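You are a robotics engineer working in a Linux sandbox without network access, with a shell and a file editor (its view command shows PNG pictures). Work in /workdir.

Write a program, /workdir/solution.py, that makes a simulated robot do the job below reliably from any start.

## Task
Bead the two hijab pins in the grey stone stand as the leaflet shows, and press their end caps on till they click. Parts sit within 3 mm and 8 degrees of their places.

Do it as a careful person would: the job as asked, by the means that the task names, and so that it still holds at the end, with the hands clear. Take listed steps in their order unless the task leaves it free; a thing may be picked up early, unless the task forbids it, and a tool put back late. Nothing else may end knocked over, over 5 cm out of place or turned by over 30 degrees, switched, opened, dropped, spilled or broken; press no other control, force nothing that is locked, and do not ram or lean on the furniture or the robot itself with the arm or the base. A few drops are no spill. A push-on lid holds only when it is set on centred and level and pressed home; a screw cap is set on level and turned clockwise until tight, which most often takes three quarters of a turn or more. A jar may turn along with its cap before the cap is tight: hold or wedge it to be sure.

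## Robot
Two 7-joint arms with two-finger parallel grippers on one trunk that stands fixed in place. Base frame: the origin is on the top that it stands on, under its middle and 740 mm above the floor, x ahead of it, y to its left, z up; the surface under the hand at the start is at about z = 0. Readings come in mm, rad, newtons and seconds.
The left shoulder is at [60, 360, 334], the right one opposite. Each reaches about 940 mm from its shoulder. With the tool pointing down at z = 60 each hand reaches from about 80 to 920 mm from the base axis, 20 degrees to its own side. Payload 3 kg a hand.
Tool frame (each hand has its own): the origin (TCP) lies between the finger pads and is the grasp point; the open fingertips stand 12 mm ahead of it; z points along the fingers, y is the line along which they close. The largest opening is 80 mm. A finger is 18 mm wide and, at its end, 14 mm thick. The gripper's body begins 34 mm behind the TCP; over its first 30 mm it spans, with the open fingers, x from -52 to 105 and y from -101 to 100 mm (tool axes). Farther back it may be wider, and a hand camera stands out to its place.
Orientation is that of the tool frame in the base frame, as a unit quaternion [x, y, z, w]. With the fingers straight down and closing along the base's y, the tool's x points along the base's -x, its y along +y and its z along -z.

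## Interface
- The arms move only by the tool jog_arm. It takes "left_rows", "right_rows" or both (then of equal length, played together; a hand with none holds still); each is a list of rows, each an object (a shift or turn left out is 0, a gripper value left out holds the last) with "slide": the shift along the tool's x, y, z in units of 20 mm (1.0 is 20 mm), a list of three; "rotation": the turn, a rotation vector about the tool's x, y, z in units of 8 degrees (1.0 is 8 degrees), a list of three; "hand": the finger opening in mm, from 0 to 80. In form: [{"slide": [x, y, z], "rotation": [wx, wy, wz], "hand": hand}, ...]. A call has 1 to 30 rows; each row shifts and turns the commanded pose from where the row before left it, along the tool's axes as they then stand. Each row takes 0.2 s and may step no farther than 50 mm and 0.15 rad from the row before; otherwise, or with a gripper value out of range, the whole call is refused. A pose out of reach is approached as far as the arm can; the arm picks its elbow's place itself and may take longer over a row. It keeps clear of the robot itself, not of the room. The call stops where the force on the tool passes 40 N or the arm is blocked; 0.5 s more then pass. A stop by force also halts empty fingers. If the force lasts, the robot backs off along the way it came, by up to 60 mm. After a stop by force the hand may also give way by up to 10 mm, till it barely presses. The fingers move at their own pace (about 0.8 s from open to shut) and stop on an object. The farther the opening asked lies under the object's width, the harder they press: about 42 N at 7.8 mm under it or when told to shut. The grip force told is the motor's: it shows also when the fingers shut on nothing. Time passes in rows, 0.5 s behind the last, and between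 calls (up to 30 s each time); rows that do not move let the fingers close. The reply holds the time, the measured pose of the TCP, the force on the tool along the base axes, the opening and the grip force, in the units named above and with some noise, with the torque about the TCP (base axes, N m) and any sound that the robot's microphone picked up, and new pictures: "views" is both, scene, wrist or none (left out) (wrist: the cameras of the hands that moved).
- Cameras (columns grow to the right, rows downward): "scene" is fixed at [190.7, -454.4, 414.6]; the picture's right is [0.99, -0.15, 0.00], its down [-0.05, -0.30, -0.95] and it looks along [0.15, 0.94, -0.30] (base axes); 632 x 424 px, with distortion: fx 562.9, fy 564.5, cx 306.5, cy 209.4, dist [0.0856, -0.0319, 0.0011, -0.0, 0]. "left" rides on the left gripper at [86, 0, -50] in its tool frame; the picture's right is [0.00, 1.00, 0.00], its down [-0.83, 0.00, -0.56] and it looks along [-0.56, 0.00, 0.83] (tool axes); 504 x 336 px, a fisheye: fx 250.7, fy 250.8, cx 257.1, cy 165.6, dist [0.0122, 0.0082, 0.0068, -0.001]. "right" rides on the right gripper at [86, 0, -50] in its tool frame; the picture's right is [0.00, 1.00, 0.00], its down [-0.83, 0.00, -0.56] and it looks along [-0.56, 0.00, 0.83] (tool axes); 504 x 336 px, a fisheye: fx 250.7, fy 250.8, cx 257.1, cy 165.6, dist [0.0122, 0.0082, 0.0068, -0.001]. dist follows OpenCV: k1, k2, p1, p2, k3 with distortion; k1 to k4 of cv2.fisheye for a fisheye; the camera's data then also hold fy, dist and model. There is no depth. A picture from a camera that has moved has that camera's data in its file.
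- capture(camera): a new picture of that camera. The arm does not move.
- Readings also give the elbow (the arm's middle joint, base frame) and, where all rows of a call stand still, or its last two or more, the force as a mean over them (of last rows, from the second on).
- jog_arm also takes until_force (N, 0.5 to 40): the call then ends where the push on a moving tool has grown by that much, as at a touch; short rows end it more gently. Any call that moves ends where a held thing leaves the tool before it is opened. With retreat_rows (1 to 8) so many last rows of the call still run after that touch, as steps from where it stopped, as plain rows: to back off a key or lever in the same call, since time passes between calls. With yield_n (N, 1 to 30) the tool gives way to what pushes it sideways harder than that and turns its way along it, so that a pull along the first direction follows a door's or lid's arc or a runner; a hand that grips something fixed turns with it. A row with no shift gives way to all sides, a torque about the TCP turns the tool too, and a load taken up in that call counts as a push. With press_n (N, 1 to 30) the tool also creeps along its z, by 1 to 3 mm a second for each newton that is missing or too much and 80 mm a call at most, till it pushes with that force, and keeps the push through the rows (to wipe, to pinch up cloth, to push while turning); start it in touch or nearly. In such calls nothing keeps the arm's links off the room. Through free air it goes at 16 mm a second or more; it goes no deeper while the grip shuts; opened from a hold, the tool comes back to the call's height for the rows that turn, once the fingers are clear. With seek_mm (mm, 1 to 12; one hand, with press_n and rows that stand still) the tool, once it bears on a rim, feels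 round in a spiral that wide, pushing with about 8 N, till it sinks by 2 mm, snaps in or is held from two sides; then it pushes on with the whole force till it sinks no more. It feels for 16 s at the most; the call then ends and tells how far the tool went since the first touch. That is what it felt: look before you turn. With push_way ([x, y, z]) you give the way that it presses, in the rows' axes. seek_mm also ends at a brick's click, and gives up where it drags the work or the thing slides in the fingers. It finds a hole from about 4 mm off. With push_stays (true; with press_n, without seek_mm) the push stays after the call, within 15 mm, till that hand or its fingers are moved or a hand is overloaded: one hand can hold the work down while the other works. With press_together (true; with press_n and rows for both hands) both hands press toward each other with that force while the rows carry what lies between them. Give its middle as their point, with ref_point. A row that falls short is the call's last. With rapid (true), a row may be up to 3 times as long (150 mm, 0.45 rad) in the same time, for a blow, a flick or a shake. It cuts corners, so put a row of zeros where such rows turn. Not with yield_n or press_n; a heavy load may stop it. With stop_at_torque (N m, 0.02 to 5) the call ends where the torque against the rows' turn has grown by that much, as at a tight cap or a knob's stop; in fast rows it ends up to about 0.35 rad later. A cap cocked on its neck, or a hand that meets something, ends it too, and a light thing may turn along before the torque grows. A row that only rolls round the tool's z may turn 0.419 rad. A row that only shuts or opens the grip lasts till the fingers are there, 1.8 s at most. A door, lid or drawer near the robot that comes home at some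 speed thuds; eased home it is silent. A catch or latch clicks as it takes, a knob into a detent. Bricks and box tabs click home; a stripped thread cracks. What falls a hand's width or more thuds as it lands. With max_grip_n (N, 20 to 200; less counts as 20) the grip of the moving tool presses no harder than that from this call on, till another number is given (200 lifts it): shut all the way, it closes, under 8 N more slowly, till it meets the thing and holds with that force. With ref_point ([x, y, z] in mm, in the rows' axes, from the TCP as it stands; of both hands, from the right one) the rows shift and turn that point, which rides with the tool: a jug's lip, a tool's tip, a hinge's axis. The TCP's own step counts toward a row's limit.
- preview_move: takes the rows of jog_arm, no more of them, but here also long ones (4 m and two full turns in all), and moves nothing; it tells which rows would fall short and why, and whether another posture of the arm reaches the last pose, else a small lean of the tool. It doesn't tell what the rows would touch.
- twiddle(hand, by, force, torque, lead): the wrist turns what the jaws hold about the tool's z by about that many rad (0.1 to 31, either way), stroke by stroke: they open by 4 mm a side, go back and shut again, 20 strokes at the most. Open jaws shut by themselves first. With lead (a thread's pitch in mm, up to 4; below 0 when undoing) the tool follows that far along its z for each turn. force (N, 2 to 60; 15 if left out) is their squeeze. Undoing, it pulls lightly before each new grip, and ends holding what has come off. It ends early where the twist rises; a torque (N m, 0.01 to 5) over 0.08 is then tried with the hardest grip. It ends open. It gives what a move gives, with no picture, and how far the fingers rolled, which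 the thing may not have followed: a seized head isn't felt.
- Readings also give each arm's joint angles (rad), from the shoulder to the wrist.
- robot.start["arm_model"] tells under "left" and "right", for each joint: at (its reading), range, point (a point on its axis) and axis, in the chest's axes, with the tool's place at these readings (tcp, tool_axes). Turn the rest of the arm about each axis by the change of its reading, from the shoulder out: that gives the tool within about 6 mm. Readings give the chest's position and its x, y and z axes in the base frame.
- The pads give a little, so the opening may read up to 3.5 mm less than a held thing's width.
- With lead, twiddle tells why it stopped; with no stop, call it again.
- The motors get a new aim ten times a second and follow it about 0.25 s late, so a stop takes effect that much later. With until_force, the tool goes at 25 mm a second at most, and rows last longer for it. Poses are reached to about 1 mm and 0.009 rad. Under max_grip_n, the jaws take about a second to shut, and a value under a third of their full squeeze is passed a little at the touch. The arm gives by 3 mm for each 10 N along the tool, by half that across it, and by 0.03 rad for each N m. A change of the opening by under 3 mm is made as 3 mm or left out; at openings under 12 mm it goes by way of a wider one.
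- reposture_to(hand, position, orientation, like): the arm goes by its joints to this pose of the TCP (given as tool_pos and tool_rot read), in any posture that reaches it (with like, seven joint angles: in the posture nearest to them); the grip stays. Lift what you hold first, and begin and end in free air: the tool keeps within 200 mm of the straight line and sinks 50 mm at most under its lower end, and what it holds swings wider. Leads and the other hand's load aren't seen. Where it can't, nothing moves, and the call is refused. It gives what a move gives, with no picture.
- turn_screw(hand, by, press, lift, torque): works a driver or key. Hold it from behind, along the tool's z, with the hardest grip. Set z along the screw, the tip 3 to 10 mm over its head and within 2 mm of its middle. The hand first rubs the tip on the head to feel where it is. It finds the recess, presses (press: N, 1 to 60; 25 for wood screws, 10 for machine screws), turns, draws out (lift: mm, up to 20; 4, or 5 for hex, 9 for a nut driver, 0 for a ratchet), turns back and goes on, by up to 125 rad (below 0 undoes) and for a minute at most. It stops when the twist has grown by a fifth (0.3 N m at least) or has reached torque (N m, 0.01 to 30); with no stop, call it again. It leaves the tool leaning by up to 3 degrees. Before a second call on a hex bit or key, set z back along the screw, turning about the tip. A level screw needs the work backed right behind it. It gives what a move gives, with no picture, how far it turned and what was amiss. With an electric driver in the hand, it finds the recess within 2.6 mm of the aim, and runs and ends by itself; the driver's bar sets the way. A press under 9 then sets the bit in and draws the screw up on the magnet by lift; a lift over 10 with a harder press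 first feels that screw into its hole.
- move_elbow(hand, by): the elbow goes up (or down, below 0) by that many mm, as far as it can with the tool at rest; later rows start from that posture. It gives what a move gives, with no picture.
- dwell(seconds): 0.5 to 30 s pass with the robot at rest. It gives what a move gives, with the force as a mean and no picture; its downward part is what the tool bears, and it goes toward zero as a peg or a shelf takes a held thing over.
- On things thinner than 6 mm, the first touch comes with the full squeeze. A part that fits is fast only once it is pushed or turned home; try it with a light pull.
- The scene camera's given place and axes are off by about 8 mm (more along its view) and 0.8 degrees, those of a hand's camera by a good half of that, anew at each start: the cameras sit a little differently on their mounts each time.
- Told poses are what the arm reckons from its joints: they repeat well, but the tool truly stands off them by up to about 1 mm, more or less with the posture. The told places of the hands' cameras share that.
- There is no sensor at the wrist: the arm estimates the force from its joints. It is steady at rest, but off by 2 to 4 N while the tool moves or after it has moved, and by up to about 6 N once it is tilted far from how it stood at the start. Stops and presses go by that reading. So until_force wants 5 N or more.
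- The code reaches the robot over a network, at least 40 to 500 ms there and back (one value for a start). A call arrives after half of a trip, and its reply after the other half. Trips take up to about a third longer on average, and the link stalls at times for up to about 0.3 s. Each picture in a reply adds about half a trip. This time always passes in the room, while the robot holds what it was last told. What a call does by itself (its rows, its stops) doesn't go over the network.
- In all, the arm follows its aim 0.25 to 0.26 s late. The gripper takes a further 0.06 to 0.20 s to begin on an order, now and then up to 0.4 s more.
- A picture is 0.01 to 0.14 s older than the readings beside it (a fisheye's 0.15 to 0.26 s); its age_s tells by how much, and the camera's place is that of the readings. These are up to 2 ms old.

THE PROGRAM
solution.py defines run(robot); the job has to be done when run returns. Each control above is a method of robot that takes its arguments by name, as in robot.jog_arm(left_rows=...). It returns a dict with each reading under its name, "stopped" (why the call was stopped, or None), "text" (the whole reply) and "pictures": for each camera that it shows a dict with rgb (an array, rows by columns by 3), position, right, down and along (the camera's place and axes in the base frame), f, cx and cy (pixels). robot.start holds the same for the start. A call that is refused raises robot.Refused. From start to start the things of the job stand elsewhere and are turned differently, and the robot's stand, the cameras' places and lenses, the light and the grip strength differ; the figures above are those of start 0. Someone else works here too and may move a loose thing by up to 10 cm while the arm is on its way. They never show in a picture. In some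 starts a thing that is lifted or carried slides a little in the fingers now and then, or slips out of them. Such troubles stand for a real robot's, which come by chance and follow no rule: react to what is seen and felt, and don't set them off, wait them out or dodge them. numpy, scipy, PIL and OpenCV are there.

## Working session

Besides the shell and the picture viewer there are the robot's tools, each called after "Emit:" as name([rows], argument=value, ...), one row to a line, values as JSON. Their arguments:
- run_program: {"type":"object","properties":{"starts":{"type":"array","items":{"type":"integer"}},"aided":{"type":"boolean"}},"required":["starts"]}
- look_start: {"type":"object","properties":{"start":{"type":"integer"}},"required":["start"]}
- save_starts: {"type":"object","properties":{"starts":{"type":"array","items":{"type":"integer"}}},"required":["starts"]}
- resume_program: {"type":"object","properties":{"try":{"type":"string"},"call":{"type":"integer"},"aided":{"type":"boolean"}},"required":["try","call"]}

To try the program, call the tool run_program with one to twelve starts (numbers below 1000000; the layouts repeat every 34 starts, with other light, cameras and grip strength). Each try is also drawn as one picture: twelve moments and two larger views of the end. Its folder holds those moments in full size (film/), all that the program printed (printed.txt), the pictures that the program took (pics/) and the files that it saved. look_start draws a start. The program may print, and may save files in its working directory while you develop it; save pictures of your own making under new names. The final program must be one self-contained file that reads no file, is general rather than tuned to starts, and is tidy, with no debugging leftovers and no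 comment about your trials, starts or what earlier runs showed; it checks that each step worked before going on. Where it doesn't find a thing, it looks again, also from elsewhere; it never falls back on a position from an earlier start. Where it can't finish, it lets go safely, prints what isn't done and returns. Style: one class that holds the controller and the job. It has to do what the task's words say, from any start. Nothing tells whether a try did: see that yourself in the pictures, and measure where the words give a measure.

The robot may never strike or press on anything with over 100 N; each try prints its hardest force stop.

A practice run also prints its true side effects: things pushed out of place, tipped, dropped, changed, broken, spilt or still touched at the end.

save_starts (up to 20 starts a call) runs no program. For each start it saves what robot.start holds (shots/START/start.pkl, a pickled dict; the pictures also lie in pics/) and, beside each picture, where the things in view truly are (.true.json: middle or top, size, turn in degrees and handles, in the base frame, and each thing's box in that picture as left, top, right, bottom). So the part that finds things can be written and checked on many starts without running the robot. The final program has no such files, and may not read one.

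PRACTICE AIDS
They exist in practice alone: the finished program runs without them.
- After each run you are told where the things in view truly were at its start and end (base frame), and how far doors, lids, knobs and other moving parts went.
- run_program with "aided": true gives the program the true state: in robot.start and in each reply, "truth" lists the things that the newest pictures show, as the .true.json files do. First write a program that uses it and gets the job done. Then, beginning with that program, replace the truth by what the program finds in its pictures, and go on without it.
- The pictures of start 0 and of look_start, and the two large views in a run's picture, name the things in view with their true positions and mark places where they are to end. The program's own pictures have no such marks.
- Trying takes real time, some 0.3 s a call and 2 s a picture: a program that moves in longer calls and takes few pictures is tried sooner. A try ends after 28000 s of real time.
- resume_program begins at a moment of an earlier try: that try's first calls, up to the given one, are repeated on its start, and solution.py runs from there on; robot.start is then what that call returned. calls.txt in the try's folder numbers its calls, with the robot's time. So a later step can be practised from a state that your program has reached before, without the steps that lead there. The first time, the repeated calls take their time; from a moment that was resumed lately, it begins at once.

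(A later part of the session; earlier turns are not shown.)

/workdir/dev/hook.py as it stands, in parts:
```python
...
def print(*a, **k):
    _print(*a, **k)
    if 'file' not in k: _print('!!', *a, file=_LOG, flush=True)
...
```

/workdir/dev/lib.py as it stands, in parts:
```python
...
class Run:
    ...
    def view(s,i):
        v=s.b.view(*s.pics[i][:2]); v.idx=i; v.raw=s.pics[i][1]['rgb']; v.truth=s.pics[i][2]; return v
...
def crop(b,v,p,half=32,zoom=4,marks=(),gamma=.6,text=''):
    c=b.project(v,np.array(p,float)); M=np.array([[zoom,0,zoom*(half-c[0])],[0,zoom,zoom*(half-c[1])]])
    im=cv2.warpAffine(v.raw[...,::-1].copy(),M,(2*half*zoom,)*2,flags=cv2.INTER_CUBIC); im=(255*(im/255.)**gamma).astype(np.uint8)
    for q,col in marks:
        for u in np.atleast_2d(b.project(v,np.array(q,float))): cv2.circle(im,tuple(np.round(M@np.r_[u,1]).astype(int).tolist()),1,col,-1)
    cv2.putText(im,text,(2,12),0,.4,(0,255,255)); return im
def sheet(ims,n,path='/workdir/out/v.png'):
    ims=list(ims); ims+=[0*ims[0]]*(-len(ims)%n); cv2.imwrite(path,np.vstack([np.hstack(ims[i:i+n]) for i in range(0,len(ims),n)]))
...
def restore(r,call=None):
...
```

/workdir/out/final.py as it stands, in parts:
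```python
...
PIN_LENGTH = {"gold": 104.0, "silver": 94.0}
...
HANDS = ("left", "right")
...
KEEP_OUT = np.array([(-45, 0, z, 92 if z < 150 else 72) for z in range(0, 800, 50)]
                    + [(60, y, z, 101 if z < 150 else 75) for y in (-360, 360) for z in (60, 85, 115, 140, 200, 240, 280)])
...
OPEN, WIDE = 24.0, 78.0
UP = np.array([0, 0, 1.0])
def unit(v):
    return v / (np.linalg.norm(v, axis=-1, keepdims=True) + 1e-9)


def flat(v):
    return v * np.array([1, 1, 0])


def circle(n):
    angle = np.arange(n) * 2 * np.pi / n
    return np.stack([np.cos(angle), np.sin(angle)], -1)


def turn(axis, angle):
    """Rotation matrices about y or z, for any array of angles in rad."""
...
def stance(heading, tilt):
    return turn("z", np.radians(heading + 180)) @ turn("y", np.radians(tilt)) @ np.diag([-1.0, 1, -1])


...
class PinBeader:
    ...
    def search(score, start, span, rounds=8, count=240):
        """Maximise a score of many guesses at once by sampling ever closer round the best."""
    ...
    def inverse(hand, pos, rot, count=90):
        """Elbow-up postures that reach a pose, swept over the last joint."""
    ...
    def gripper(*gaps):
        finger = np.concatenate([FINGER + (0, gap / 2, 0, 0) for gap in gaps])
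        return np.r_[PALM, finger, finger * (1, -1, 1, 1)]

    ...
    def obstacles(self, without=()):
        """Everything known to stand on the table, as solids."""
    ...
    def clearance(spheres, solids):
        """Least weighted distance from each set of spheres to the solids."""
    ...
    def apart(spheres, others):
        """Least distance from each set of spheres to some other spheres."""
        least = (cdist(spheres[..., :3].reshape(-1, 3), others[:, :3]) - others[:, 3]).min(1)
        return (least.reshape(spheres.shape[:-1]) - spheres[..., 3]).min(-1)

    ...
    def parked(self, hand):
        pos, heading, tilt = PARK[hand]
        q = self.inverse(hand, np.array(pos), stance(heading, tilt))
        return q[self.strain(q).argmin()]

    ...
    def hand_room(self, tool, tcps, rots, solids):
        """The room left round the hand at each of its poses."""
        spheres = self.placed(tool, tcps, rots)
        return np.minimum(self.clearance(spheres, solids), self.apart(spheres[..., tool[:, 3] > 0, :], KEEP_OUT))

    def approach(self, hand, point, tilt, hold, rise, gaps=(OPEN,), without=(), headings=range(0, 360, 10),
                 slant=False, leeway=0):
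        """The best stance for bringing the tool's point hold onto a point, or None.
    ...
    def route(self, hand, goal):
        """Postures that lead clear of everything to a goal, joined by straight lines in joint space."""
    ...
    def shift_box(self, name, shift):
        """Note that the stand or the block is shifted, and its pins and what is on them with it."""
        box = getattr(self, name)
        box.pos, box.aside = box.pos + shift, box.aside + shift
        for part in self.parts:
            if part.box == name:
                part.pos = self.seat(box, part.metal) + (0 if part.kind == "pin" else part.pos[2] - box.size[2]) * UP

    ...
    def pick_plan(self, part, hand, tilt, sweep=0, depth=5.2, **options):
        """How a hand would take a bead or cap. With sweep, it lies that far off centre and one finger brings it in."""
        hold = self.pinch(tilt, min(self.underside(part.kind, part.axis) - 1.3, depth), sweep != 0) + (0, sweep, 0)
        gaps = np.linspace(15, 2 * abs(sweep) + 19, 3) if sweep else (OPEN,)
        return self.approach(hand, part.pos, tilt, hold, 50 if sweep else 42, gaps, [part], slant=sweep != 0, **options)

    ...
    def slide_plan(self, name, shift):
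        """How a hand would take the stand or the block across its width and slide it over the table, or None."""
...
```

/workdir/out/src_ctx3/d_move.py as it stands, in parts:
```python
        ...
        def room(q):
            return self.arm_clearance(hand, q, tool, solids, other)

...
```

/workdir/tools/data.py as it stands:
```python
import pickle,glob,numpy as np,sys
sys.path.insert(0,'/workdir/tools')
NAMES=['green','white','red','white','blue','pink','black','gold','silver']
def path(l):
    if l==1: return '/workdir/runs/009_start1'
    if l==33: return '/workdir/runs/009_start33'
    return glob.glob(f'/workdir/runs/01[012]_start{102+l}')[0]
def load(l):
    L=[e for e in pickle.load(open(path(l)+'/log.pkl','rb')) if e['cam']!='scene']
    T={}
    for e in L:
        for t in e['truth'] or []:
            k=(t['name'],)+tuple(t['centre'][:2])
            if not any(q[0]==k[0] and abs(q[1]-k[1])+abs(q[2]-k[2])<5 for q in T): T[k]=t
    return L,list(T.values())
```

View /workdir/out/v.png

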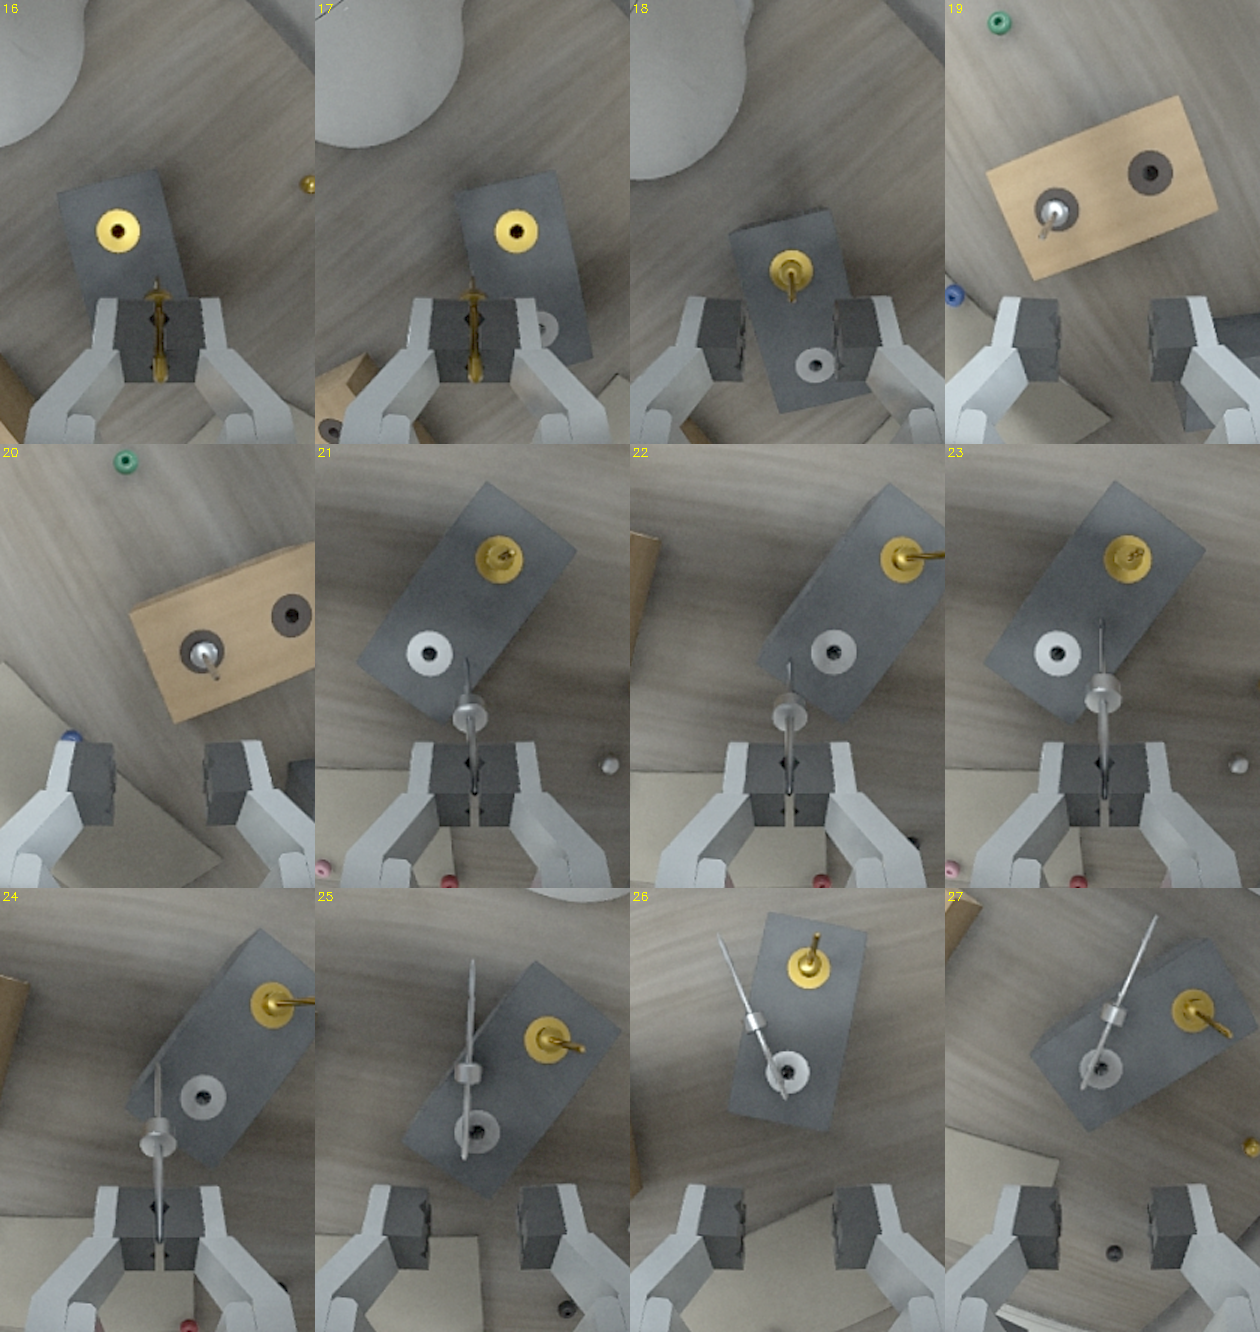

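```bash
cd /workdir; awk '/> fit_part <gold cap/{c++} c>=1' runs/032_start158/log.txt | cut -c1-200 | head -40; grep -n "survey" runs/032_start158/log.txt | cut -c1-900; cat dev/sim.py; cat dev/map.py
```

```text
[378 577s] > fit_part <gold cap [179.3 501.2   7.2] >
[378 577s] > relay <gold cap [179.3 501.2   7.2] > (<r t25 h160 c0.3 p[276. 373. 108.] y0> <r t35 h160 c0.3 p[276. 373. 108.] y0> <l t35 h180 c0.3 p[276. 373. 108.] y0> <r t15 h160 c0.7 p[276. 373. 10
[378 577s] > pick <gold cap [179.3 501.2   7.2] > <l t27 h150 c4.3 p[179. 501.   7.] y-15>
[378 577s] > tune left
[378 577s] > hover <l t27 h150 c4.3 p[179. 501.   7.] y-15>
    .379 rep r [374.4 127.7 304.9] F [-1.2, -0.5, 0.5] g 23.8 
    .380 rep r [ 330.1 -170.6  359.8] F [-1.7, 0.3, 2.1] g 23.8 
!! Setback: no clear way for the left arm.
[380 605s] > fit_part <gold cap [179.3 501.2   7.2] >
[380 605s] > relay <gold cap [179.3 501.2   7.2] > (<l t35 h180 c0.3 p[276. 373. 108.] y0> <r t25 h160 c0.5 p[276. 373. 108.] y0> <r t35 h160 c0.5 p[276. 373. 108.] y0> <l t45 h160 c0.8 p[276. 373. 10
!! Setback: no hand can get at the gold cap.
[380 605s] > fit_part <gold cap [179.3 501.2   7.2] >
[380 605s] > relay <gold cap [179.3 501.2   7.2] > (<l t35 h180 c0.3 p[276. 373. 108.] y0> <r t25 h160 c0.5 p[276. 373. 108.] y0> <r t35 h160 c0.5 p[276. 373. 108.] y0> <l t45 h160 c0.8 p[276. 373. 10
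[380 605s] > pick <gold cap [179.3 501.2   7.2] > <l t27 h150 c4.3 p[179. 501.   7.] y-15>
[380 605s] > tune left
[380 605s] > hover <l t27 h150 c4.3 p[179. 501.   7.] y-15>
!! Setback: no clear way for the left arm.
[380 605s] > fit_part <gold cap [179.3 501.2   7.2] >
[380 605s] > relay <gold cap [179.3 501.2   7.2] > (<l t35 h180 c0.3 p[276. 373. 108.] y0> <r t25 h160 c0.5 p[276. 373. 108.] y0> <r t35 h160 c0.5 p[276. 373. 108.] y0> <l t45 h160 c0.8 p[276. 373. 10
!! Setback: no hand can get at the gold cap.
[380 605s] > fit_part <gold cap [179.3 501.2   7.2] >
[380 605s] > relay <gold cap [179.3 501.2   7.2] > (<l t35 h180 c0.3 p[276. 373. 108.] y0> <r t25 h160 c0.5 p[276. 373. 108.] y0> <r t35 h160 c0.5 p[276. 373. 108.] y0> <l t45 h160 c0.8 p[276. 373. 10
[380 605s] > pick <gold cap [179.3 501.2   7.2] > <l t27 h150 c4.3 p[179. 501.   7.] y-15>
[380 605s] > tune left
[380 605s] > hover <l t27 h150 c4.3 p[179. 501.   7.] y-15>
!! Setback: no clear way for the left arm.
[380 605s] > fit_part <gold cap [179.3 501.2   7.2] >
[380 605s] > relay <gold cap [179.3 501.2   7.2] > (<l t35 h180 c0.3 p[276. 373. 108.] y0> <r t25 h160 c0.5 p[276. 373. 108.] y0> <r t35 h160 c0.5 p[276. 373. 108.] y0> <l t45 h160 c0.8 p[276. 373. 10
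!! Setback: no hand can get at the gold cap.
[380 605s] > fit_part <gold cap [179.3 501.2   7.2] >
[380 605s] > relay <gold cap [179.3 501.2   7.2] > (<l t35 h180 c0.3 p[276. 373. 108.] y0> <r t25 h160 c0.5 p[276. 373. 108.] y0> <r t35 h160 c0.5 p[276. 373. 108.] y0> <l t45 h160 c0.8 p[276. 373. 10
[380 605s] > pick <gold cap [179.3 501.2   7.2] > <l t27 h150 c4.3 p[179. 501.   7.] y-15>
[380 605s] > tune left
[380 605s] > hover <l t27 h150 c4.3 p[179. 501.   7.] y-15>
!! Setback: no clear way for the left arm.
[380 605s] > fit_part <gold cap [179.3 501.2   7.2] >
[380 605s] > relay <gold cap [179.3 501.2   7.2] > (<l t35 h180 c0.3 p[276. 373. 108.] y0> <r t25 h160 c0.5 p[276. 373. 108.] y0> <r t35 h160 c0.5 p[276. 373. 108.] y0> <l t45 h160 c0.8 p[276. 373. 10
!! Setback: no hand can get at the gold cap.
[380 605s] > fit_part <gold cap [179.3 501.2   7.2] >
[380 605s] > relay <gold cap [179.3 501.2   7.2] > (<l t35 h180 c0.3 p[276. 373. 108.] y0> <r t25 h160 c0.5 p[276. 373. 108.] y0> <r t35 h160 c0.5 p[276. 373. 108.] y0> <l t45 h160 c0.8 p[276. 373. 10
1:[0 0s] > survey
30:[35]   survey -> None <gold pin [222.2 275.6  50. ] > <silver pin [259.8 245.8  50. ] > <green bead [467.2 134.5  10. ] > <blue bead [410.3 335.8   5. ] > <white bead [475.  259.9  10. ] > <pink bead [376.3 409.2   5. ] > <red bead [438.4 396.7   5. ] > <black bead [532.6 414.5   5. ] > <white bead [325.3 254.6   5. ] > <gold cap [179.3 501.2   7.2] > <silver cap [388.8 457.9   7.2] >(<box [258.  394.4   0. ] 131.0 s0.76> <box [241.  260.7   0. ] 321.7 s0.89> <box [478.2 216.3   0. ] 79.1 s0.25>)
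import sys,time; sys.path[:0]=['/workdir/tools','/workdir/dev']
from data import load
from lib import *
class Sim(PinBeader):
    def __init__(s,l):
        super().__init__(SimpleNamespace(start={})); s.state={'text':'','stopped':None}; s.log=[]
        L,T=load(l); g=lambda n:[t for t in T if t['name']==n]
        row=max(t['centre'][1] for t in g('rolled hijab')); edge=row+575
        lf=max(g('leaflet'),key=lambda t:t['centre'][1]); R=turn('z',np.radians(lf['yaw']+90)); foot=flat(np.array(lf['centre']))-R[:,0]*96.5
        F=R@turn('y',np.radians(90-LEAFLET_SLOPE)); xs=[t['centre'][0] for t in g('rolled hijab')]; far=max(xs)
        s.room=[TABLE,solid((400,edge+WALL_GAP+500,0),(2000,500,2000)),solid(foot+F@(96,0,130),(100,218,180),F),solid((foot[0]+193+500,0,0),(500,2000,2000))]
        s.room+=[solid((x,row-500,0),(0,500,95),radius=27) for x in np.linspace(min(xs),far,3)]+[solid((far+300,row-510,0),(300,500,70)),solid((foot[0]+190,row-510,0),(200,500,270))]
        mk=lambda t,K:SimpleNamespace(pos=flat(np.array(t['centre'])),yaw=np.radians(t['yaw']),score=1,marks={},aside=0*UP,**K)
        s.stand=mk(g('pin stand')[0],STAND); s.block=mk(g('wooden block')[0],BLOCK); s.board=mk(g('bead board')[0],BOARD); s.edge=edge
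        gold=np.array(max(g('hijab pin'),key=lambda t:t['size'][2])['centre'])
        if np.linalg.norm((s.seat(s.block,'gold')-gold)[:2])>9: s.block.yaw+=np.pi
        B,C=g('bead'),g('end cap')
        for p in s.parts:
            if p.kind=='pin': p.pos=s.seat(s.block,p.metal); continue
            t=(B if p.kind=='bead' else C).pop(); p.pos=np.array(t['centre'])
            if t['tilt']>10:
                loc=(p.pos-s.board.pos)@turn('z',s.board.yaw); k=np.argmax(abs(loc[:2])-(110,57.5)); out=turn('z',s.board.yaw)[:,k]*np.sign(loc[k])
                p.axis=out*np.sin(np.radians(t['tilt']))+UP*np.cos(np.radians(t['tilt']))
        for h in HANDS: put(s,h,s.parked(h)); s.state[h+'_finger_gap']=24
        s.tuned=set(HANDS)
    len=0;n=0;top=0
    def swing(s,h,goal):
        P=np.array(s.route(h,goal)); put(s,h,goal); s.len+=abs(np.diff(P,axis=0)).max(1).sum()-abs(P[0]-P[-1]).max(); s.n+=len(P)-2
    def jog(s,h,pos,rot,*a,**k): put(s,h,s.follow(h,s.joints(h),pos-s.pose(h)[0])[-1]); return False
    def settle(s,*a): pass
    def fingers(s,h,g): s.state[h+'_finger_gap']=g or {'pin':2.2,'bead':14,'cap':12,'stand':55,'block':60}[s.cur.kind]
    def look(s,h): return None
    def inspect(s,p,v): return True
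    def measure_seat(s,n,m,*a): return s.seat(getattr(s,n),m)
    def find_tip(s,pin,v,near,bare): return near+(PIN_LENGTH[pin.colour]-47)*UP,1
    def in_hand(s,v): return s.held.pos
    def lower_onto(s,plan,mouth,target,pitch,depth): s.jog(plan.hand,target-plan.rot@mouth-depth*UP,plan.rot)
    def press_cap(s,h): pass
    def verify(s,p): p.done=True
    def grasp(s,part,plan,point):
        s.cur=part
        if plan.leeway or len(plan.gaps)>1 or s.inrelay: s.log.append(f'R{point.round().astype(int)[:2]}{plan.hand[0]}{plan.tilt}y{plan.hold[1]:.0f}w{plan.leeway}')
        super().grasp(part,plan,point)
    inrelay=False
    def slide(s,name,plan,shift):
        s.log.append(f'S{name}{shift.round()[:2]}{plan.hand[0]}{plan.tilt}'); s.cur=SimpleNamespace(kind=name); super().slide(name,plan,shift)
    def relay(s,*a):
        s.inrelay=True
        try: super().relay(*a)
        finally: s.inrelay=False
def _p(*a):
    if a[0] not in S.log: S.log.append(a[0])
final.print=_p
if __name__=='__main__':
  for l in map(int,sys.argv[1:]):
    S=Sim(l); t=time.time()
    for p in S.parts:
        try: S.attempt(S.seat_pin if p.kind=='pin' else S.fit_part,p)
        except Setback: S.log.append(f'FAIL{p.pos}'); S.held=None
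    print(l,round(time.time()-t),f'{S.len:.1f}/{S.n}',*S.log,flush=True)
import sys; sys.path.insert(0,'/workdir/dev')
from sim import *
ims=[]
for l in map(int,sys.argv[1:]):
    S=Sim(l); P=S.grid(0,1.5)[:420,40:560]; im=np.full(P.shape,255,np.uint8)
    for s in S.obstacles()[1:]:
        for z,c in ((60,150),(3,90)):
            m=S.clearance(np.dstack([P+z*UP,0*P[...,0]])[:,:,None],[s])<0; im[m]=np.minimum(im[m],c if s[5]>6 else 215)
    d=np.linalg.norm(P[...,:2]-(60,360),axis=-1); im[abs(d-101)<1]=(0,0,255); im[d<76]=(200,200,255)
    for p in S.parts: im[np.linalg.norm(P[...,:2]-p.pos[:2],axis=-1)<7]={'pin':(0,200,255),'bead':(255,0,0),'cap':(0,160,0)}[p.kind]
    for m in PIN_LENGTH: im[np.linalg.norm(P[...,:2]-S.seat(S.stand,m)[:2],axis=-1)<7]=(255,0,255)
    im=im[::-1,::-1].copy(); cv2.putText(im,str(l),(5,20),0,.7,(0,0,255),2); ims.append(im)
sheet(ims,2)
```

View /workdir/runs/032_start158/film.png

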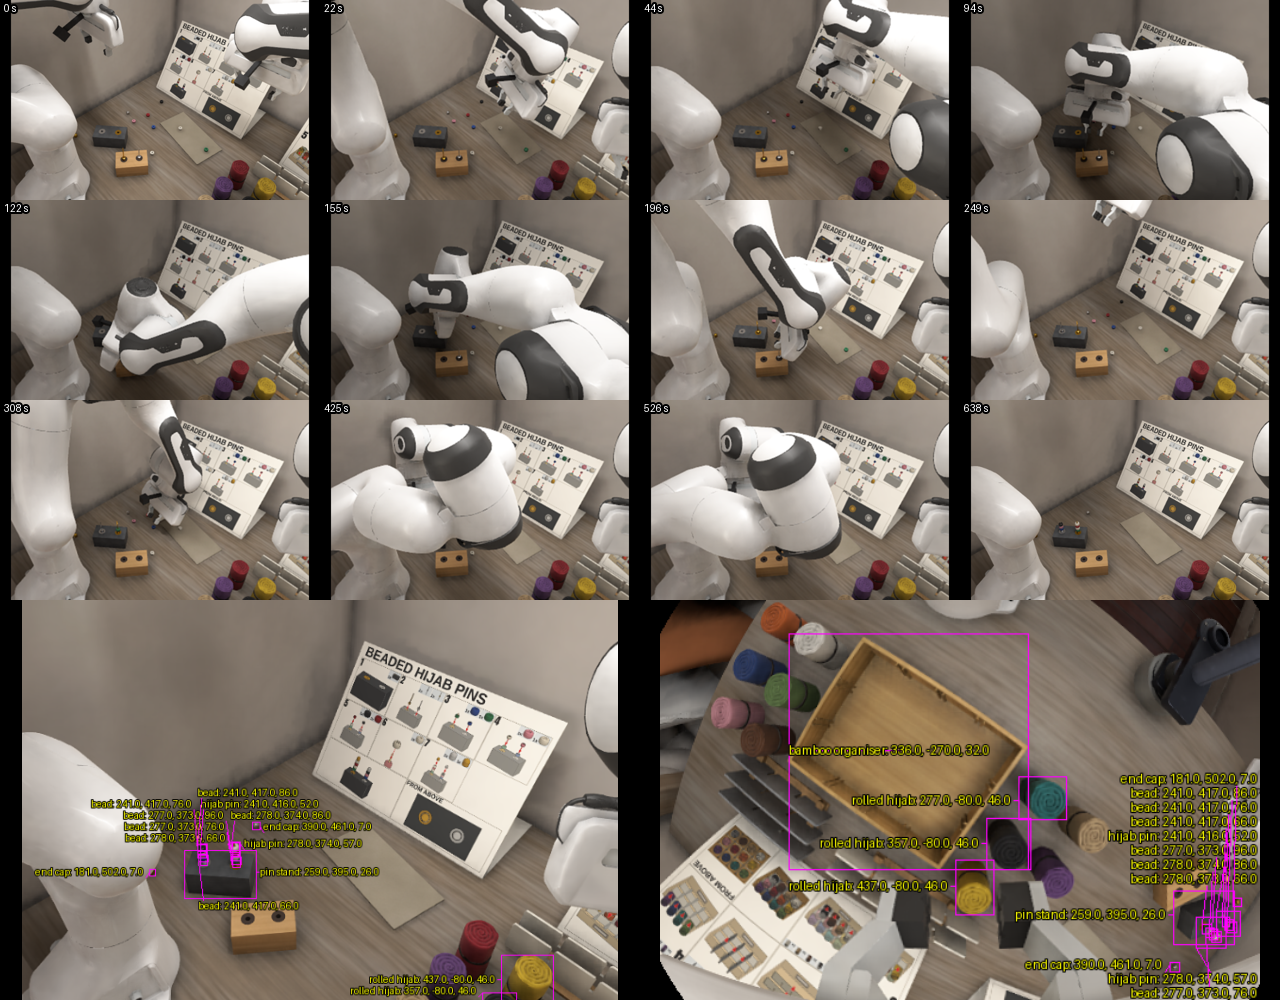

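```bash
cd /workdir/dev; cat > t2.py <<'E'
from lib import *
import time
r=Run('032_start158'); b=restore(r,379)
part=b.parts[9]; print(part.name,part.pos,b.barred, b.room[1][:6])
headings=np.arange(0,360,5)
for nm,opt in (('0',{}),('2',dict(leeway=2)),('5',dict(leeway=5))):
  for tilt,sweep in product((-29,-22,-10,0,10,20,27,33,39,45,52,60),(0,-15,15,-30.5,30.5)):
    p=b.pick_plan(part,'left',tilt,sweep,headings=headings,**opt)
    if p: 
        t=time.time()
        try: R=len(b.route('left',p.above))
        except Setback: R=None
        print(nm,tilt,sweep,p.heading,round(p.cost,1),p.above,R,round(time.time()-t,1))
print(b.parked('left'))
E
OMP_NUM_THREADS=1 timeout 500 python3 t2.py; grep -n "pick <gold cap" ../runs/030_start22/log.txt
```

```text
gold cap [179.31 501.22   7.2 ] [] [ 400. 1097.    0. 2000.  500. 2000.]
5 27 -15 150.0 4.2 [ 1.69  1.35 -1.16  3.02  1.47  1.21 -1.71] None 23.1
[-0.04 -0.63 -0.03  2.14 -0.01  1.98  0.02]
437:[425 566s] > pick <gold cap [180.2 502.3   7.2] > <l t27 h135 c3.6 p[180. 502.   7.] y-30>
474:[458 623s] > pick <gold cap [430.  380.    7.2] > <l t35 h190 c0.3 p[430. 380.   7.] y0>
```

```bash
cd /workdir/dev; cat > t2.py <<'E'
from lib import *
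import time
r=Run('032_start158'); b=restore(r,379)
part=b.parts[9]
headings=np.arange(0,360,5)
b.shift_box('stand',np.array([5000,0,0]))
for hand in HANDS:
 for nm,opt in (('0',{}),('2',dict(leeway=2)),('5',dict(leeway=5))):
  for tilt,sweep in product((-29,-22,-10,0,10,20,27,33,39,45,52,60,68),(0,-15,15,-30.5,30.5)):
    p=b.pick_plan(part,hand,tilt,sweep,headings=headings,**opt)
    if p: 
        print(hand,nm,tilt,sweep,p.heading,round(p.cost,1),p.above)
b.shift_box('stand',np.array([-5000,0,0]))
away = unit(flat(b.stand.pos - part.pos))
for reach, angle in product((50, 80, 115, 150), (0, 0.5, -0.5, 1, -1, 1.5, -1.5)):
    shift = reach * turn("z", angle) @ away; s=b.slide_plan('stand',shift); print(shift.round(), s and (s.hand,s.tilt,s.heading))
E
OMP_NUM_THREADS=1 timeout 500 python3 t2.py; python3 map.py 22
```

```text
left 0 -29 -15 355.0 2.0 [ 1.5   1.15 -1.27  2.97  1.23  1.18  1.83]
left 0 -29 -30.5 10.0 1.8 [ 1.44  1.23 -1.31  2.92  1.25  1.36  1.99]
left 0 -22 -15 0.0 3.2 [ 1.63  1.51 -1.24  3.02  1.52  1.55  1.77]
left 0 -22 -30.5 20.0 2.9 [ 1.44  1.26 -1.34  2.98  1.39  1.39  2.05]
left 0 27 15 175.0 2.2 [ 1.48  1.01 -1.3   3.    1.2   1.05 -1.29]
left 0 27 30.5 190.0 2.4 [ 1.45  1.19 -1.32  2.95  1.27  1.31 -1.15]
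left 0 33 15 175.0 1.7 [ 1.45  1.12 -1.26  2.93  1.15  1.17 -1.26]
left 0 33 30.5 185.0 1.0 [ 1.43  1.18 -1.28  2.9   1.17  1.3  -1.15]
left 0 39 -15 150.0 3.4 [-0.27  0.06 -0.16  2.97 -0.84  0.74 -0.15]
left 0 39 15 170.0 1.2 [-0.67  0.07  0.22  2.95 -0.56  0.79 -0.09]
left 0 39 -30.5 135.0 1.7 [ 0.02  0.05 -0.41  3.   -1.05  0.7  -0.16]
left 0 39 30.5 180.0 0.5 [-0.68  0.08  0.23  2.93 -0.41  0.81 -0.06]
left 0 45 0 160.0 2.7 [-0.67  0.08  0.17  2.97 -0.8   0.85 -0.07]
left 0 45 -15 150.0 2.5 [-0.25  0.14 -0.09  2.91 -0.79  0.84 -0.11]
left 0 45 15 170.0 0.7 [-0.4   0.16  0.01  2.87 -0.51  0.88 -0.08]
left 0 45 -30.5 135.0 1.1 [-0.59  0.13  0.28  2.94 -1.05  0.85 -0.07]
left 0 45 30.5 180.0 0.2 [-0.45  0.17  0.04  2.85 -0.37  0.91 -0.06]
left 0 52 0 160.0 1.7 [-0.32  0.16 -0.09  2.91 -0.71  0.95 -0.07]
left 0 52 -15 150.0 1.8 [-0.2   0.24 -0.06  2.83 -0.74  0.95 -0.08]
left 0 52 15 170.0 0.6 [-0.38  0.26  0.04  2.78 -0.48  1.   -0.05]
left 0 52 -30.5 135.0 0.9 [-0.33  0.23  0.12  2.87 -0.98  0.96 -0.03]
left 0 52 30.5 175.0 0.2 [-0.37  0.26  0.04  2.77 -0.4   1.01 -0.04]
left 2 -29 -15 355.0 1.7 [ 1.5   1.15 -1.27  2.97  1.23  1.18  1.83]
left 2 -29 -30.5 10.0 1.6 [ 1.44  1.23 -1.31  2.92  1.25  1.36  1.99]
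left 2 -22 -15 0.0 2.8 [ 1.63  1.51 -1.24  3.02  1.52  1.55  1.77]
left 2 -22 -30.5 20.0 2.7 [ 1.44  1.26 -1.34  2.98  1.39  1.39  2.05]
left 2 20 15 190.0 4.2 [ 1.59  1.63 -1.23  3.01  1.58  1.69 -1.28]
left 2 27 15 175.0 1.9 [ 1.48  1.01 -1.3   3.    1.2   1.05 -1.29]
left 2 27 30.5 190.0 2.0 [ 1.45  1.19 -1.32  2.95  1.27  1.31 -1.15]
left 2 33 -15 150.0 4.1 [ 1.52  0.99 -1.18  3.    1.13  0.84 -1.5 ]
left 2 33 15 175.0 1.4 [ 1.45  1.12 -1.26  2.93  1.15  1.17 -1.26]
left 2 33 30.5 185.0 0.9 [ 1.43  1.18 -1.28  2.9   1.17  1.3  -1.15]
left 2 39 0 165.0 3.5 [ 1.59  1.42 -1.12  2.95  1.28  1.35 -1.47]
left 2 39 -15 150.0 2.9 [-0.27  0.06 -0.16  2.97 -0.84  0.74 -0.15]
left 2 39 15 170.0 0.9 [-0.67  0.07  0.22  2.95 -0.56  0.79 -0.09]
left 2 39 -30.5 135.0 1.5 [ 0.02  0.05 -0.41  3.   -1.05  0.7  -0.16]
left 2 39 30.5 180.0 0.4 [-0.68  0.08  0.23  2.93 -0.41  0.81 -0.06]
left 2 45 0 160.0 2.3 [-0.67  0.08  0.17  2.97 -0.8   0.85 -0.07]
left 2 45 -15 150.0 2.0 [-0.25  0.14 -0.09  2.91 -0.79  0.84 -0.11]
left 2 45 15 170.0 0.5 [-0.4   0.16  0.01  2.87 -0.51  0.88 -0.08]
left 2 45 -30.5 135.0 0.9 [-0.59  0.13  0.28  2.94 -1.05  0.85 -0.07]
left 2 45 30.5 180.0 0.2 [-0.45  0.17  0.04  2.85 -0.37  0.91 -0.06]
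left 2 52 0 160.0 1.3 [-0.32  0.16 -0.09  2.91 -0.71  0.95 -0.07]
left 2 52 -15 150.0 1.5 [-0.2   0.24 -0.06  2.83 -0.74  0.95 -0.08]
left 2 52 15 170.0 0.4 [-0.38  0.26  0.04  2.78 -0.48  1.   -0.05]
left 2 52 -30.5 135.0 0.7 [-0.33  0.23  0.12  2.87 -0.98  0.96 -0.03]
left 2 52 30.5 180.0 0.2 [-0.43  0.27  0.06  2.75 -0.36  1.03 -0.04]
left 5 -29 -15 355.0 1.4 [ 1.5   1.15 -1.27  2.97  1.23  1.18  1.83]
left 5 -29 -30.5 10.0 1.5 [ 1.44  1.23 -1.31  2.92  1.25  1.36  1.99]
left 5 -29 30.5 320.0 3.8 [ 1.73  1.39 -1.11  3.01  1.5   1.17  1.32]
left 5 -22 -15 0.0 2.4 [ 1.63  1.51 -1.24  3.02  1.52  1.55  1.77]
left 5 -22 -30.5 20.0 2.4 [ 1.44  1.26 -1.34  2.98  1.39  1.39  2.05]
left 5 20 15 190.0 3.6 [ 1.59  1.63 -1.23  3.01  1.58  1.69 -1.28]
left 5 20 30.5 215.0 3.7 [ 1.26  0.77 -1.45  3.    1.17  0.98 -0.82]
left 5 27 -15 150.0 4.2 [ 1.69  1.35 -1.16  3.02  1.47  1.21 -1.71]
left 5 27 15 175.0 1.6 [ 1.48  1.01 -1.3   3.    1.2   1.05 -1.29]
left 5 27 30.5 195.0 1.6 [ 1.37  1.08 -1.34  2.94  1.21  1.23 -1.07]
left 5 33 0 170.0 3.9 [ 1.51  1.27 -1.18  2.99  1.3   1.23 -1.45]
left 5 33 -15 150.0 3.4 [ 1.52  0.99 -1.18  3.    1.13  0.84 -1.5 ]
left 5 33 15 175.0 1.1 [ 1.45  1.12 -1.26  2.93  1.15  1.17 -1.26]
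left 5 33 30.5 185.0 0.8 [ 1.43  1.18 -1.28  2.9   1.17  1.3  -1.15]
left 5 39 0 165.0 2.7 [ 1.59  1.42 -1.12  2.95  1.28  1.35 -1.47]
left 5 39 -15 150.0 2.2 [-0.27  0.06 -0.16  2.97 -0.84  0.74 -0.15]
left 5 39 15 170.0 0.7 [-0.67  0.07  0.22  2.95 -0.56  0.79 -0.09]
left 5 39 -30.5 135.0 1.2 [ 0.02  0.05 -0.41  3.   -1.05  0.7  -0.16]
left 5 39 30.5 185.0 0.4 [-0.5   0.09  0.03  2.91 -0.33  0.81 -0.07]
left 5 45 0 160.0 1.7 [-0.67  0.08  0.17  2.97 -0.8   0.85 -0.07]
left 5 45 -15 150.0 1.5 [-0.25  0.14 -0.09  2.91 -0.79  0.84 -0.11]
left 5 45 15 170.0 0.4 [-0.4   0.16  0.01  2.87 -0.51  0.88 -0.08]
left 5 45 -30.5 135.0 0.7 [-0.59  0.13  0.28  2.94 -1.05  0.85 -0.07]
left 5 45 30.5 180.0 0.2 [-0.45  0.17  0.04  2.85 -0.37  0.91 -0.06]
left 5 52 0 160.0 0.9 [-0.32  0.16 -0.09  2.91 -0.71  0.95 -0.07]
left 5 52 -15 150.0 1.0 [-0.2   0.24 -0.06  2.83 -0.74  0.95 -0.08]
left 5 52 15 170.0 0.3 [-0.38  0.26  0.04  2.78 -0.48  1.   -0.05]
left 5 52 -30.5 135.0 0.5 [-0.33  0.23  0.12  2.87 -0.98  0.96 -0.03]
left 5 52 30.5 180.0 0.2 [-0.43  0.27  0.06  2.75 -0.36  1.03 -0.04]
[ 30. -40.   0.] None
[ 45. -21.   0.] None
[  7. -50.   0.] None
[50.  3.  0.] None
[-18. -47.   0.] None
[42. 27.  0.] None
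[-38. -32.   0.] None
[ 47. -64.   0.] None
[ 73. -34.   0.] None
[ 11. -79.   0.] None
[80.  5.  0.] None
[-29. -75.   0.] None
[68. 43.  0.] None
[-61. -52.   0.] None
[ 68. -93.   0.] None
[104. -49.   0.] None
[  15. -114.    0.] None
[115.   7.   0.] None
[ -41. -107.    0.] None
[97. 61.  0.] None
[-88. -75.   0.] None
[  89. -121.    0.] None
[136. -63.   0.] None
[  20. -149.    0.] None
[150.  10.   0.] None
[ -54. -140.    0.] None
[127.  80.   0.] None
[-114.  -97.    0.] None
```

View /workdir/out/v.png

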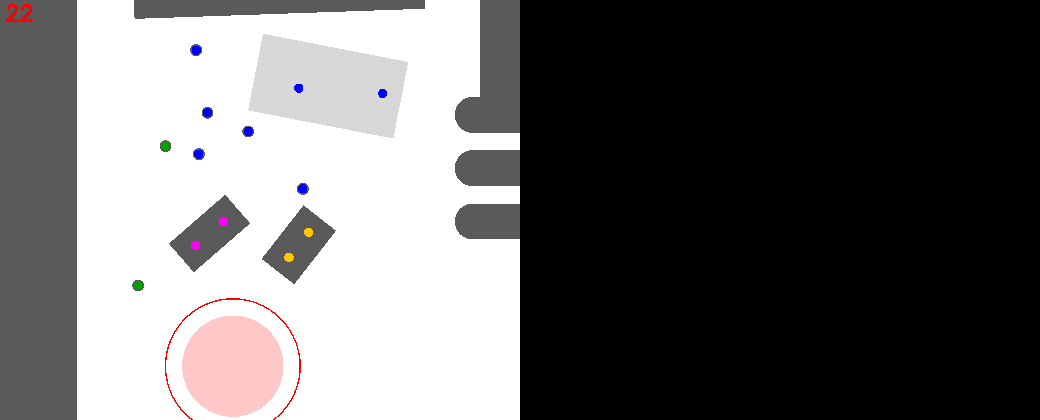

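```bash
cd /workdir/dev; cat > t2.py <<'E'
from lib import *
import time
r=Run('032_start158'); b=restore(r,379)
part=b.parts[9]; box=b.stand; name='stand'
rot, half = turn("z", box.yaw), np.array(box.size) / 2
solids = b.obstacles([box, *(part for part in b.parts if part.box == name)])
away = unit(flat(b.stand.pos - part.pos))
for reach, angle in product((50, 80), (0, 0.5, -0.5, 1, -1, 1.5, -1.5)):
    shift = reach * turn("z", angle) @ away
    foot = np.clip(np.c_[70 * circle(40), np.zeros(40)], -half, half) @ rot.T + box.pos
    swept = np.concatenate([np.c_[foot + shift * k / 10 + 3 * UP, np.full(40, k / 4)] for k in range(1, 11)])
    print(shift.round(),b.clearance(swept, solids[1:]), b.apart(swept, KEEP_OUT))
for hand, tilt, end, dz,inn in product(HANDS, (45, 52,60,68,75), (-1, 1),(14,),(12,8)):
    point = box.pos + rot @ (end * (half[0] - inn), 0, box.size[2] - dz)
    H=np.degrees(box.yaw) + np.array([0, 180])
    plan = b.approach(hand, point, tilt, 0 * UP, 40, (WIDE,), slant=True, headings=H)
    print(hand,tilt,end,inn,b.hand_room(b.gripper(WIDE),np.array([point,point]),stance(H,tilt),b.obstacles()),[len(b.inverse(hand,point,stance(h,tilt))) for h in H],plan and plan.cost)
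E
OMP_NUM_THREADS=1 timeout 500 python3 t2.py
```

```text
[ 30. -40.   0.] 31.45321776817758 62.816254201977614
[ 45. -21.   0.] 48.09219827178184 64.82801445289508
[  7. -50.   0.] 9.958255816735019 55.13892391262593
[50.  3.  0.] 50.284348101899226 66.0604473517796
[-18. -47.   0.] -3.032555335539186 32.77325654890822
[42. 27.  0.] 51.65829338963391 66.23067054585596
[-38. -32.   0.] -4.338612048190171 17.00823225031182
[ 47. -64.   0.] 24.088118183794663 63.610422479679556
[ 73. -34.   0.] 48.78202599833436 66.8024700412802
[ 11. -79.   0.] -6.5 56.010956659951376
[80.  5.  0.] 37.799382234947586 68.74717333083493
[-29. -75.   0.] -6.5 23.776165845240655
[68. 43.  0.] 22.602743437376354 69.01515110841976
[-61. -52.   0.] -6.5 -4.899005402044423
left 45 -1 12 [ -3.86 -25.18] [32, 9] None
left 45 -1 8 [ -3.86 -21.92] [32, 10] None
left 45 1 12 [-27.26 -31.78] [25, 0] None
left 45 1 8 [-29.61 -31.63] [21, 0] None
left 52 -1 12 [ -8.79 -31.34] [32, 2] None
left 52 -1 8 [ -8.79 -27.34] [32, 3] None
left 52 1 12 [-31.34 -32.28] [30, 0] None
left 52 1 8 [-28.18 -31.84] [31, 0] None
left 60 -1 12 [-14.59 -32.21] [32, 2] None
left 60 -1 8 [-14.59 -32.21] [32, 3] None
left 60 1 12 [-32.21 -32.1 ] [29, 8] None
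left 60 1 8 [-32.21 -32.46] [30, 8] None
left 68 -1 12 [-20.45 -42.07] [31, 11] None
left 68 -1 8 [-20.45 -42.07] [31, 10] None
left 68 1 12 [-42.07 -32.69] [31, 17] None
left 68 1 8 [-42.07 -32.9 ] [31, 23] None
left 75 -1 12 [-25.55 -45.4 ] [30, 24] None
left 75 -1 8 [-25.55 -45.4 ] [29, 23] None
left 75 1 12 [-45.4  -32.57] [31, 21] None
left 75 1 8 [-45.4  -32.69] [31, 20] None
right 45 -1 12 [ -3.86 -25.18] [18, 0] None
right 45 -1 8 [ -3.86 -21.92] [18, 0] None
right 45 1 12 [-27.26 -31.78] [15, 0] None
right 45 1 8 [-29.61 -31.63] [15, 0] None
right 52 -1 12 [ -8.79 -31.34] [22, 0] None
right 52 -1 8 [ -8.79 -27.34] [22, 0] None
right 52 1 12 [-31.34 -32.28] [14, 0] None
right 52 1 8 [-28.18 -31.84] [14, 0] None
right 60 -1 12 [-14.59 -32.21] [19, 0] None
right 60 -1 8 [-14.59 -32.21] [19, 0] None
right 60 1 12 [-32.21 -32.1 ] [13, 0] None
right 60 1 8 [-32.21 -32.46] [13, 0] None
right 68 -1 12 [-20.45 -42.07] [15, 0] None
right 68 -1 8 [-20.45 -42.07] [15, 0] None
right 68 1 12 [-42.07 -32.69] [11, 0] None
right 68 1 8 [-42.07 -32.9 ] [11, 0] None
right 75 -1 12 [-25.55 -45.4 ] [13, 0] None
right 75 -1 8 [-25.55 -45.4 ] [13, 0] None
right 75 1 12 [-45.4  -32.57] [8, 0] None
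right 75 1 8 [-45.4  -32.69] [8, 0] None
```

```bash
cd /workdir/dev; grep -h -A0 "DROP\|CLOSE" ../runs/031_*/log.txt | sed "s/'name': 'hijab pin', //g; s/'size': \[12.0, 11.0, //g; s/'foot_top_z'/z/g" | cut -c1-260; cat > t3.py <<'E'
from lib import *
import re,ast
D=[]
for d in sorted(glob.glob('/workdir/runs/031_*')):
    L=[l for l in open(d+'/log.txt') if l.startswith(('DROP','CLOSE'))]
    for k,l in enumerate(L):
        if l.startswith('DROP'):
            col=l.split()[1]; m=re.search(r'\] (\[[\d, ]*\]) (\[\{.*)',l); far=ast.literal_eval(m[1]); T=ast.literal_eval(m[2])
            close=ast.literal_eval(L[k+1][6:]) if k+1<len(L) and L[k+1].startswith('CLOSE') else []
            t=[t for t in T if abs(max(t['size'])-PIN_LENGTH[col])<4]
            D.append((d.split('/')[-1],col,far,close,t[0] if t else None))
if __name__=='__main__':
    ims=[]
    for name,col,far,close,t in D:
        r=Run(name)
        for i in close[:1]: ims.append(crop(r.b,r.view(i),t['centre'],half=80,zoom=2,text=f'{name} {col}'))
    sheet(ims,4)
E
python3 t3.py
```

```text
DROP gold pin between 220.0 [277. 167.] [16, 17, 18] [{'centre': [253.0, 164.0, 6.0], 104.0], 'yaw': 93.0, 'tilt': 90, z: [0.0, 11.0]}, {'centre': [306.0, 81.0, 50.0], 94.0], 'yaw': -106.0, 'tilt': 0, z: [3.0, 97.0]}]
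--
CLOSE [19, 20]
--
DROP silver pin block 144.0 [300.  87.] [23, 24, 25] [{'centre': [253.0, 164.0, 6.0], 104.0], 'yaw': 93.0, 'tilt': 90, z: [0.0, 11.0]}, {'centre': [286.0, 6.0, 6.0], 94.0], 'yaw': 150.0, 'tilt': 90, z: [-2.0, 14.0]}]
--
CLOSE [26, 27]
--
DROP gold pin stand 160.0 [247. 403.] [16, 17, 18] [{'centre': [228.0, 469.0, 6.0], 104.0], 'yaw': -42.0, 'tilt': 90, z: [0.0, 11.0]}, {'centre': [381.0, 312.0, 50.0], 94.0], 'yaw': -87.0, 'tilt': 0, z: [3.0, 97.0]}]
--
CLOSE [19]
--
DROP silver pin between 161.0 [311. 367.] [22, 23, 24] [{'centre': [228.0, 469.0, 6.0], 104.0], 'yaw': -42.0, 'tilt': 90, z: [0.0, 11.0]}, {'centre': [331.0, 381.0, 6.0], 94.0], 'yaw': 54.0, 'tilt': 90, z: [-2.0, 14.0]}]
--
CLOSE [25, 26]
--
DROP gold pin block 154.0 [264. 125.] [16, 17, 18] [{'centre': [356.0, 31.0, 6.0], 104.0], 'yaw': 118.0, 'tilt': 90, z: [-2.0, 13.0]}, {'centre': [297.0, 151.0, 50.0], 94.0], 'yaw': -64.0, 'tilt': 0, z: [3.0, 97.0]}]
--
CLOSE [19, 20]
--
DROP silver pin free 221.0 [400. 350.] [23, 24, 25] [{'centre': [356.0, 31.0, 6.0], 104.0], 'yaw': 118.0, 'tilt': 90, z: [-2.0, 13.0]}, {'centre': [390.0, 412.0, 6.0], 94.0], 'yaw': 156.0, 'tilt': 90, z: [-2.0, 13.0]}]
--
CLOSE [26, 27]
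--
DROP gold pin block 155.0 [291. 141.] [16, 17, 18] [{'centre': [354.0, 82.0, 6.0], 104.0], 'yaw': -106.0, 'tilt': 90, z: [-2.0, 14.0]}, {'centre': [329.0, 166.0, 50.0], 94.0], 'yaw': -68.0, 'tilt': 0, z: [3.0, 97.0]}]
--
CLOSE [19, 20]
--
DROP silver pin stand 221.0 [279. 343.] [23, 24, 25] [{'centre': [354.0, 82.0, 6.0], 104.0], 'yaw': -106.0, 'tilt': 90, z: [-2.0, 14.0]}, {'centre': [270.0, 274.0, 6.0], 94.0], 'yaw': 1.0, 'tilt': 90, z: [0.0, 11.0]}]
--
CLOSE [26, 27]
--
DROP gold pin between 221.0 [305. 290.] [16, 17, 18] [{'centre': [307.0, 269.0, 27.0], 104.0], 'yaw': -59.0, 'tilt': 60, z: [-6.0, 59.0]}, {'centre': [290.0, 197.0, 50.0], 94.0], 'yaw': -92.0, 'tilt': 0, z: [3.0, 97.0]}]
--
CLOSE [19, 20]
--
DROP silver pin free 160.0 [400. 260.] [23, 24, 25] [{'centre': [306.0, 285.0, 6.0], 104.0], 'yaw': 7.0, 'tilt': 90, z: [-2.0, 13.0]}, {'centre': [354.0, 241.0, 6.0], 94.0], 'yaw': -45.0, 'tilt': 90, z: [0.0, 11.0]}]
--
CLOSE [26, 27]
--
DROP gold pin between 161.0 [301. 256.] [16, 17, 18] [{'centre': [323.0, 248.0, 6.0], 104.0], 'yaw': 178.0, 'tilt': 90, z: [0.0, 11.0]}, {'centre': [365.0, 169.0, 50.0], 94.0], 'yaw': -80.0, 'tilt': 0, z: [3.0, 97.0]}]
--
CLOSE [19, 20]
--
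DROP silver pin free 161.0 [400. 350.] [23, 24, 25] [{'centre': [323.0, 248.0, 6.0], 104.0], 'yaw': 178.0, 'tilt': 90, z: [0.0, 11.0]}, {'centre': [445.0, 343.0, 11.0], 94.0], 'yaw': -109.0, 'tilt': 90, z: [3.0, 19.0]}]
--
CLOSE [26, 27]
```

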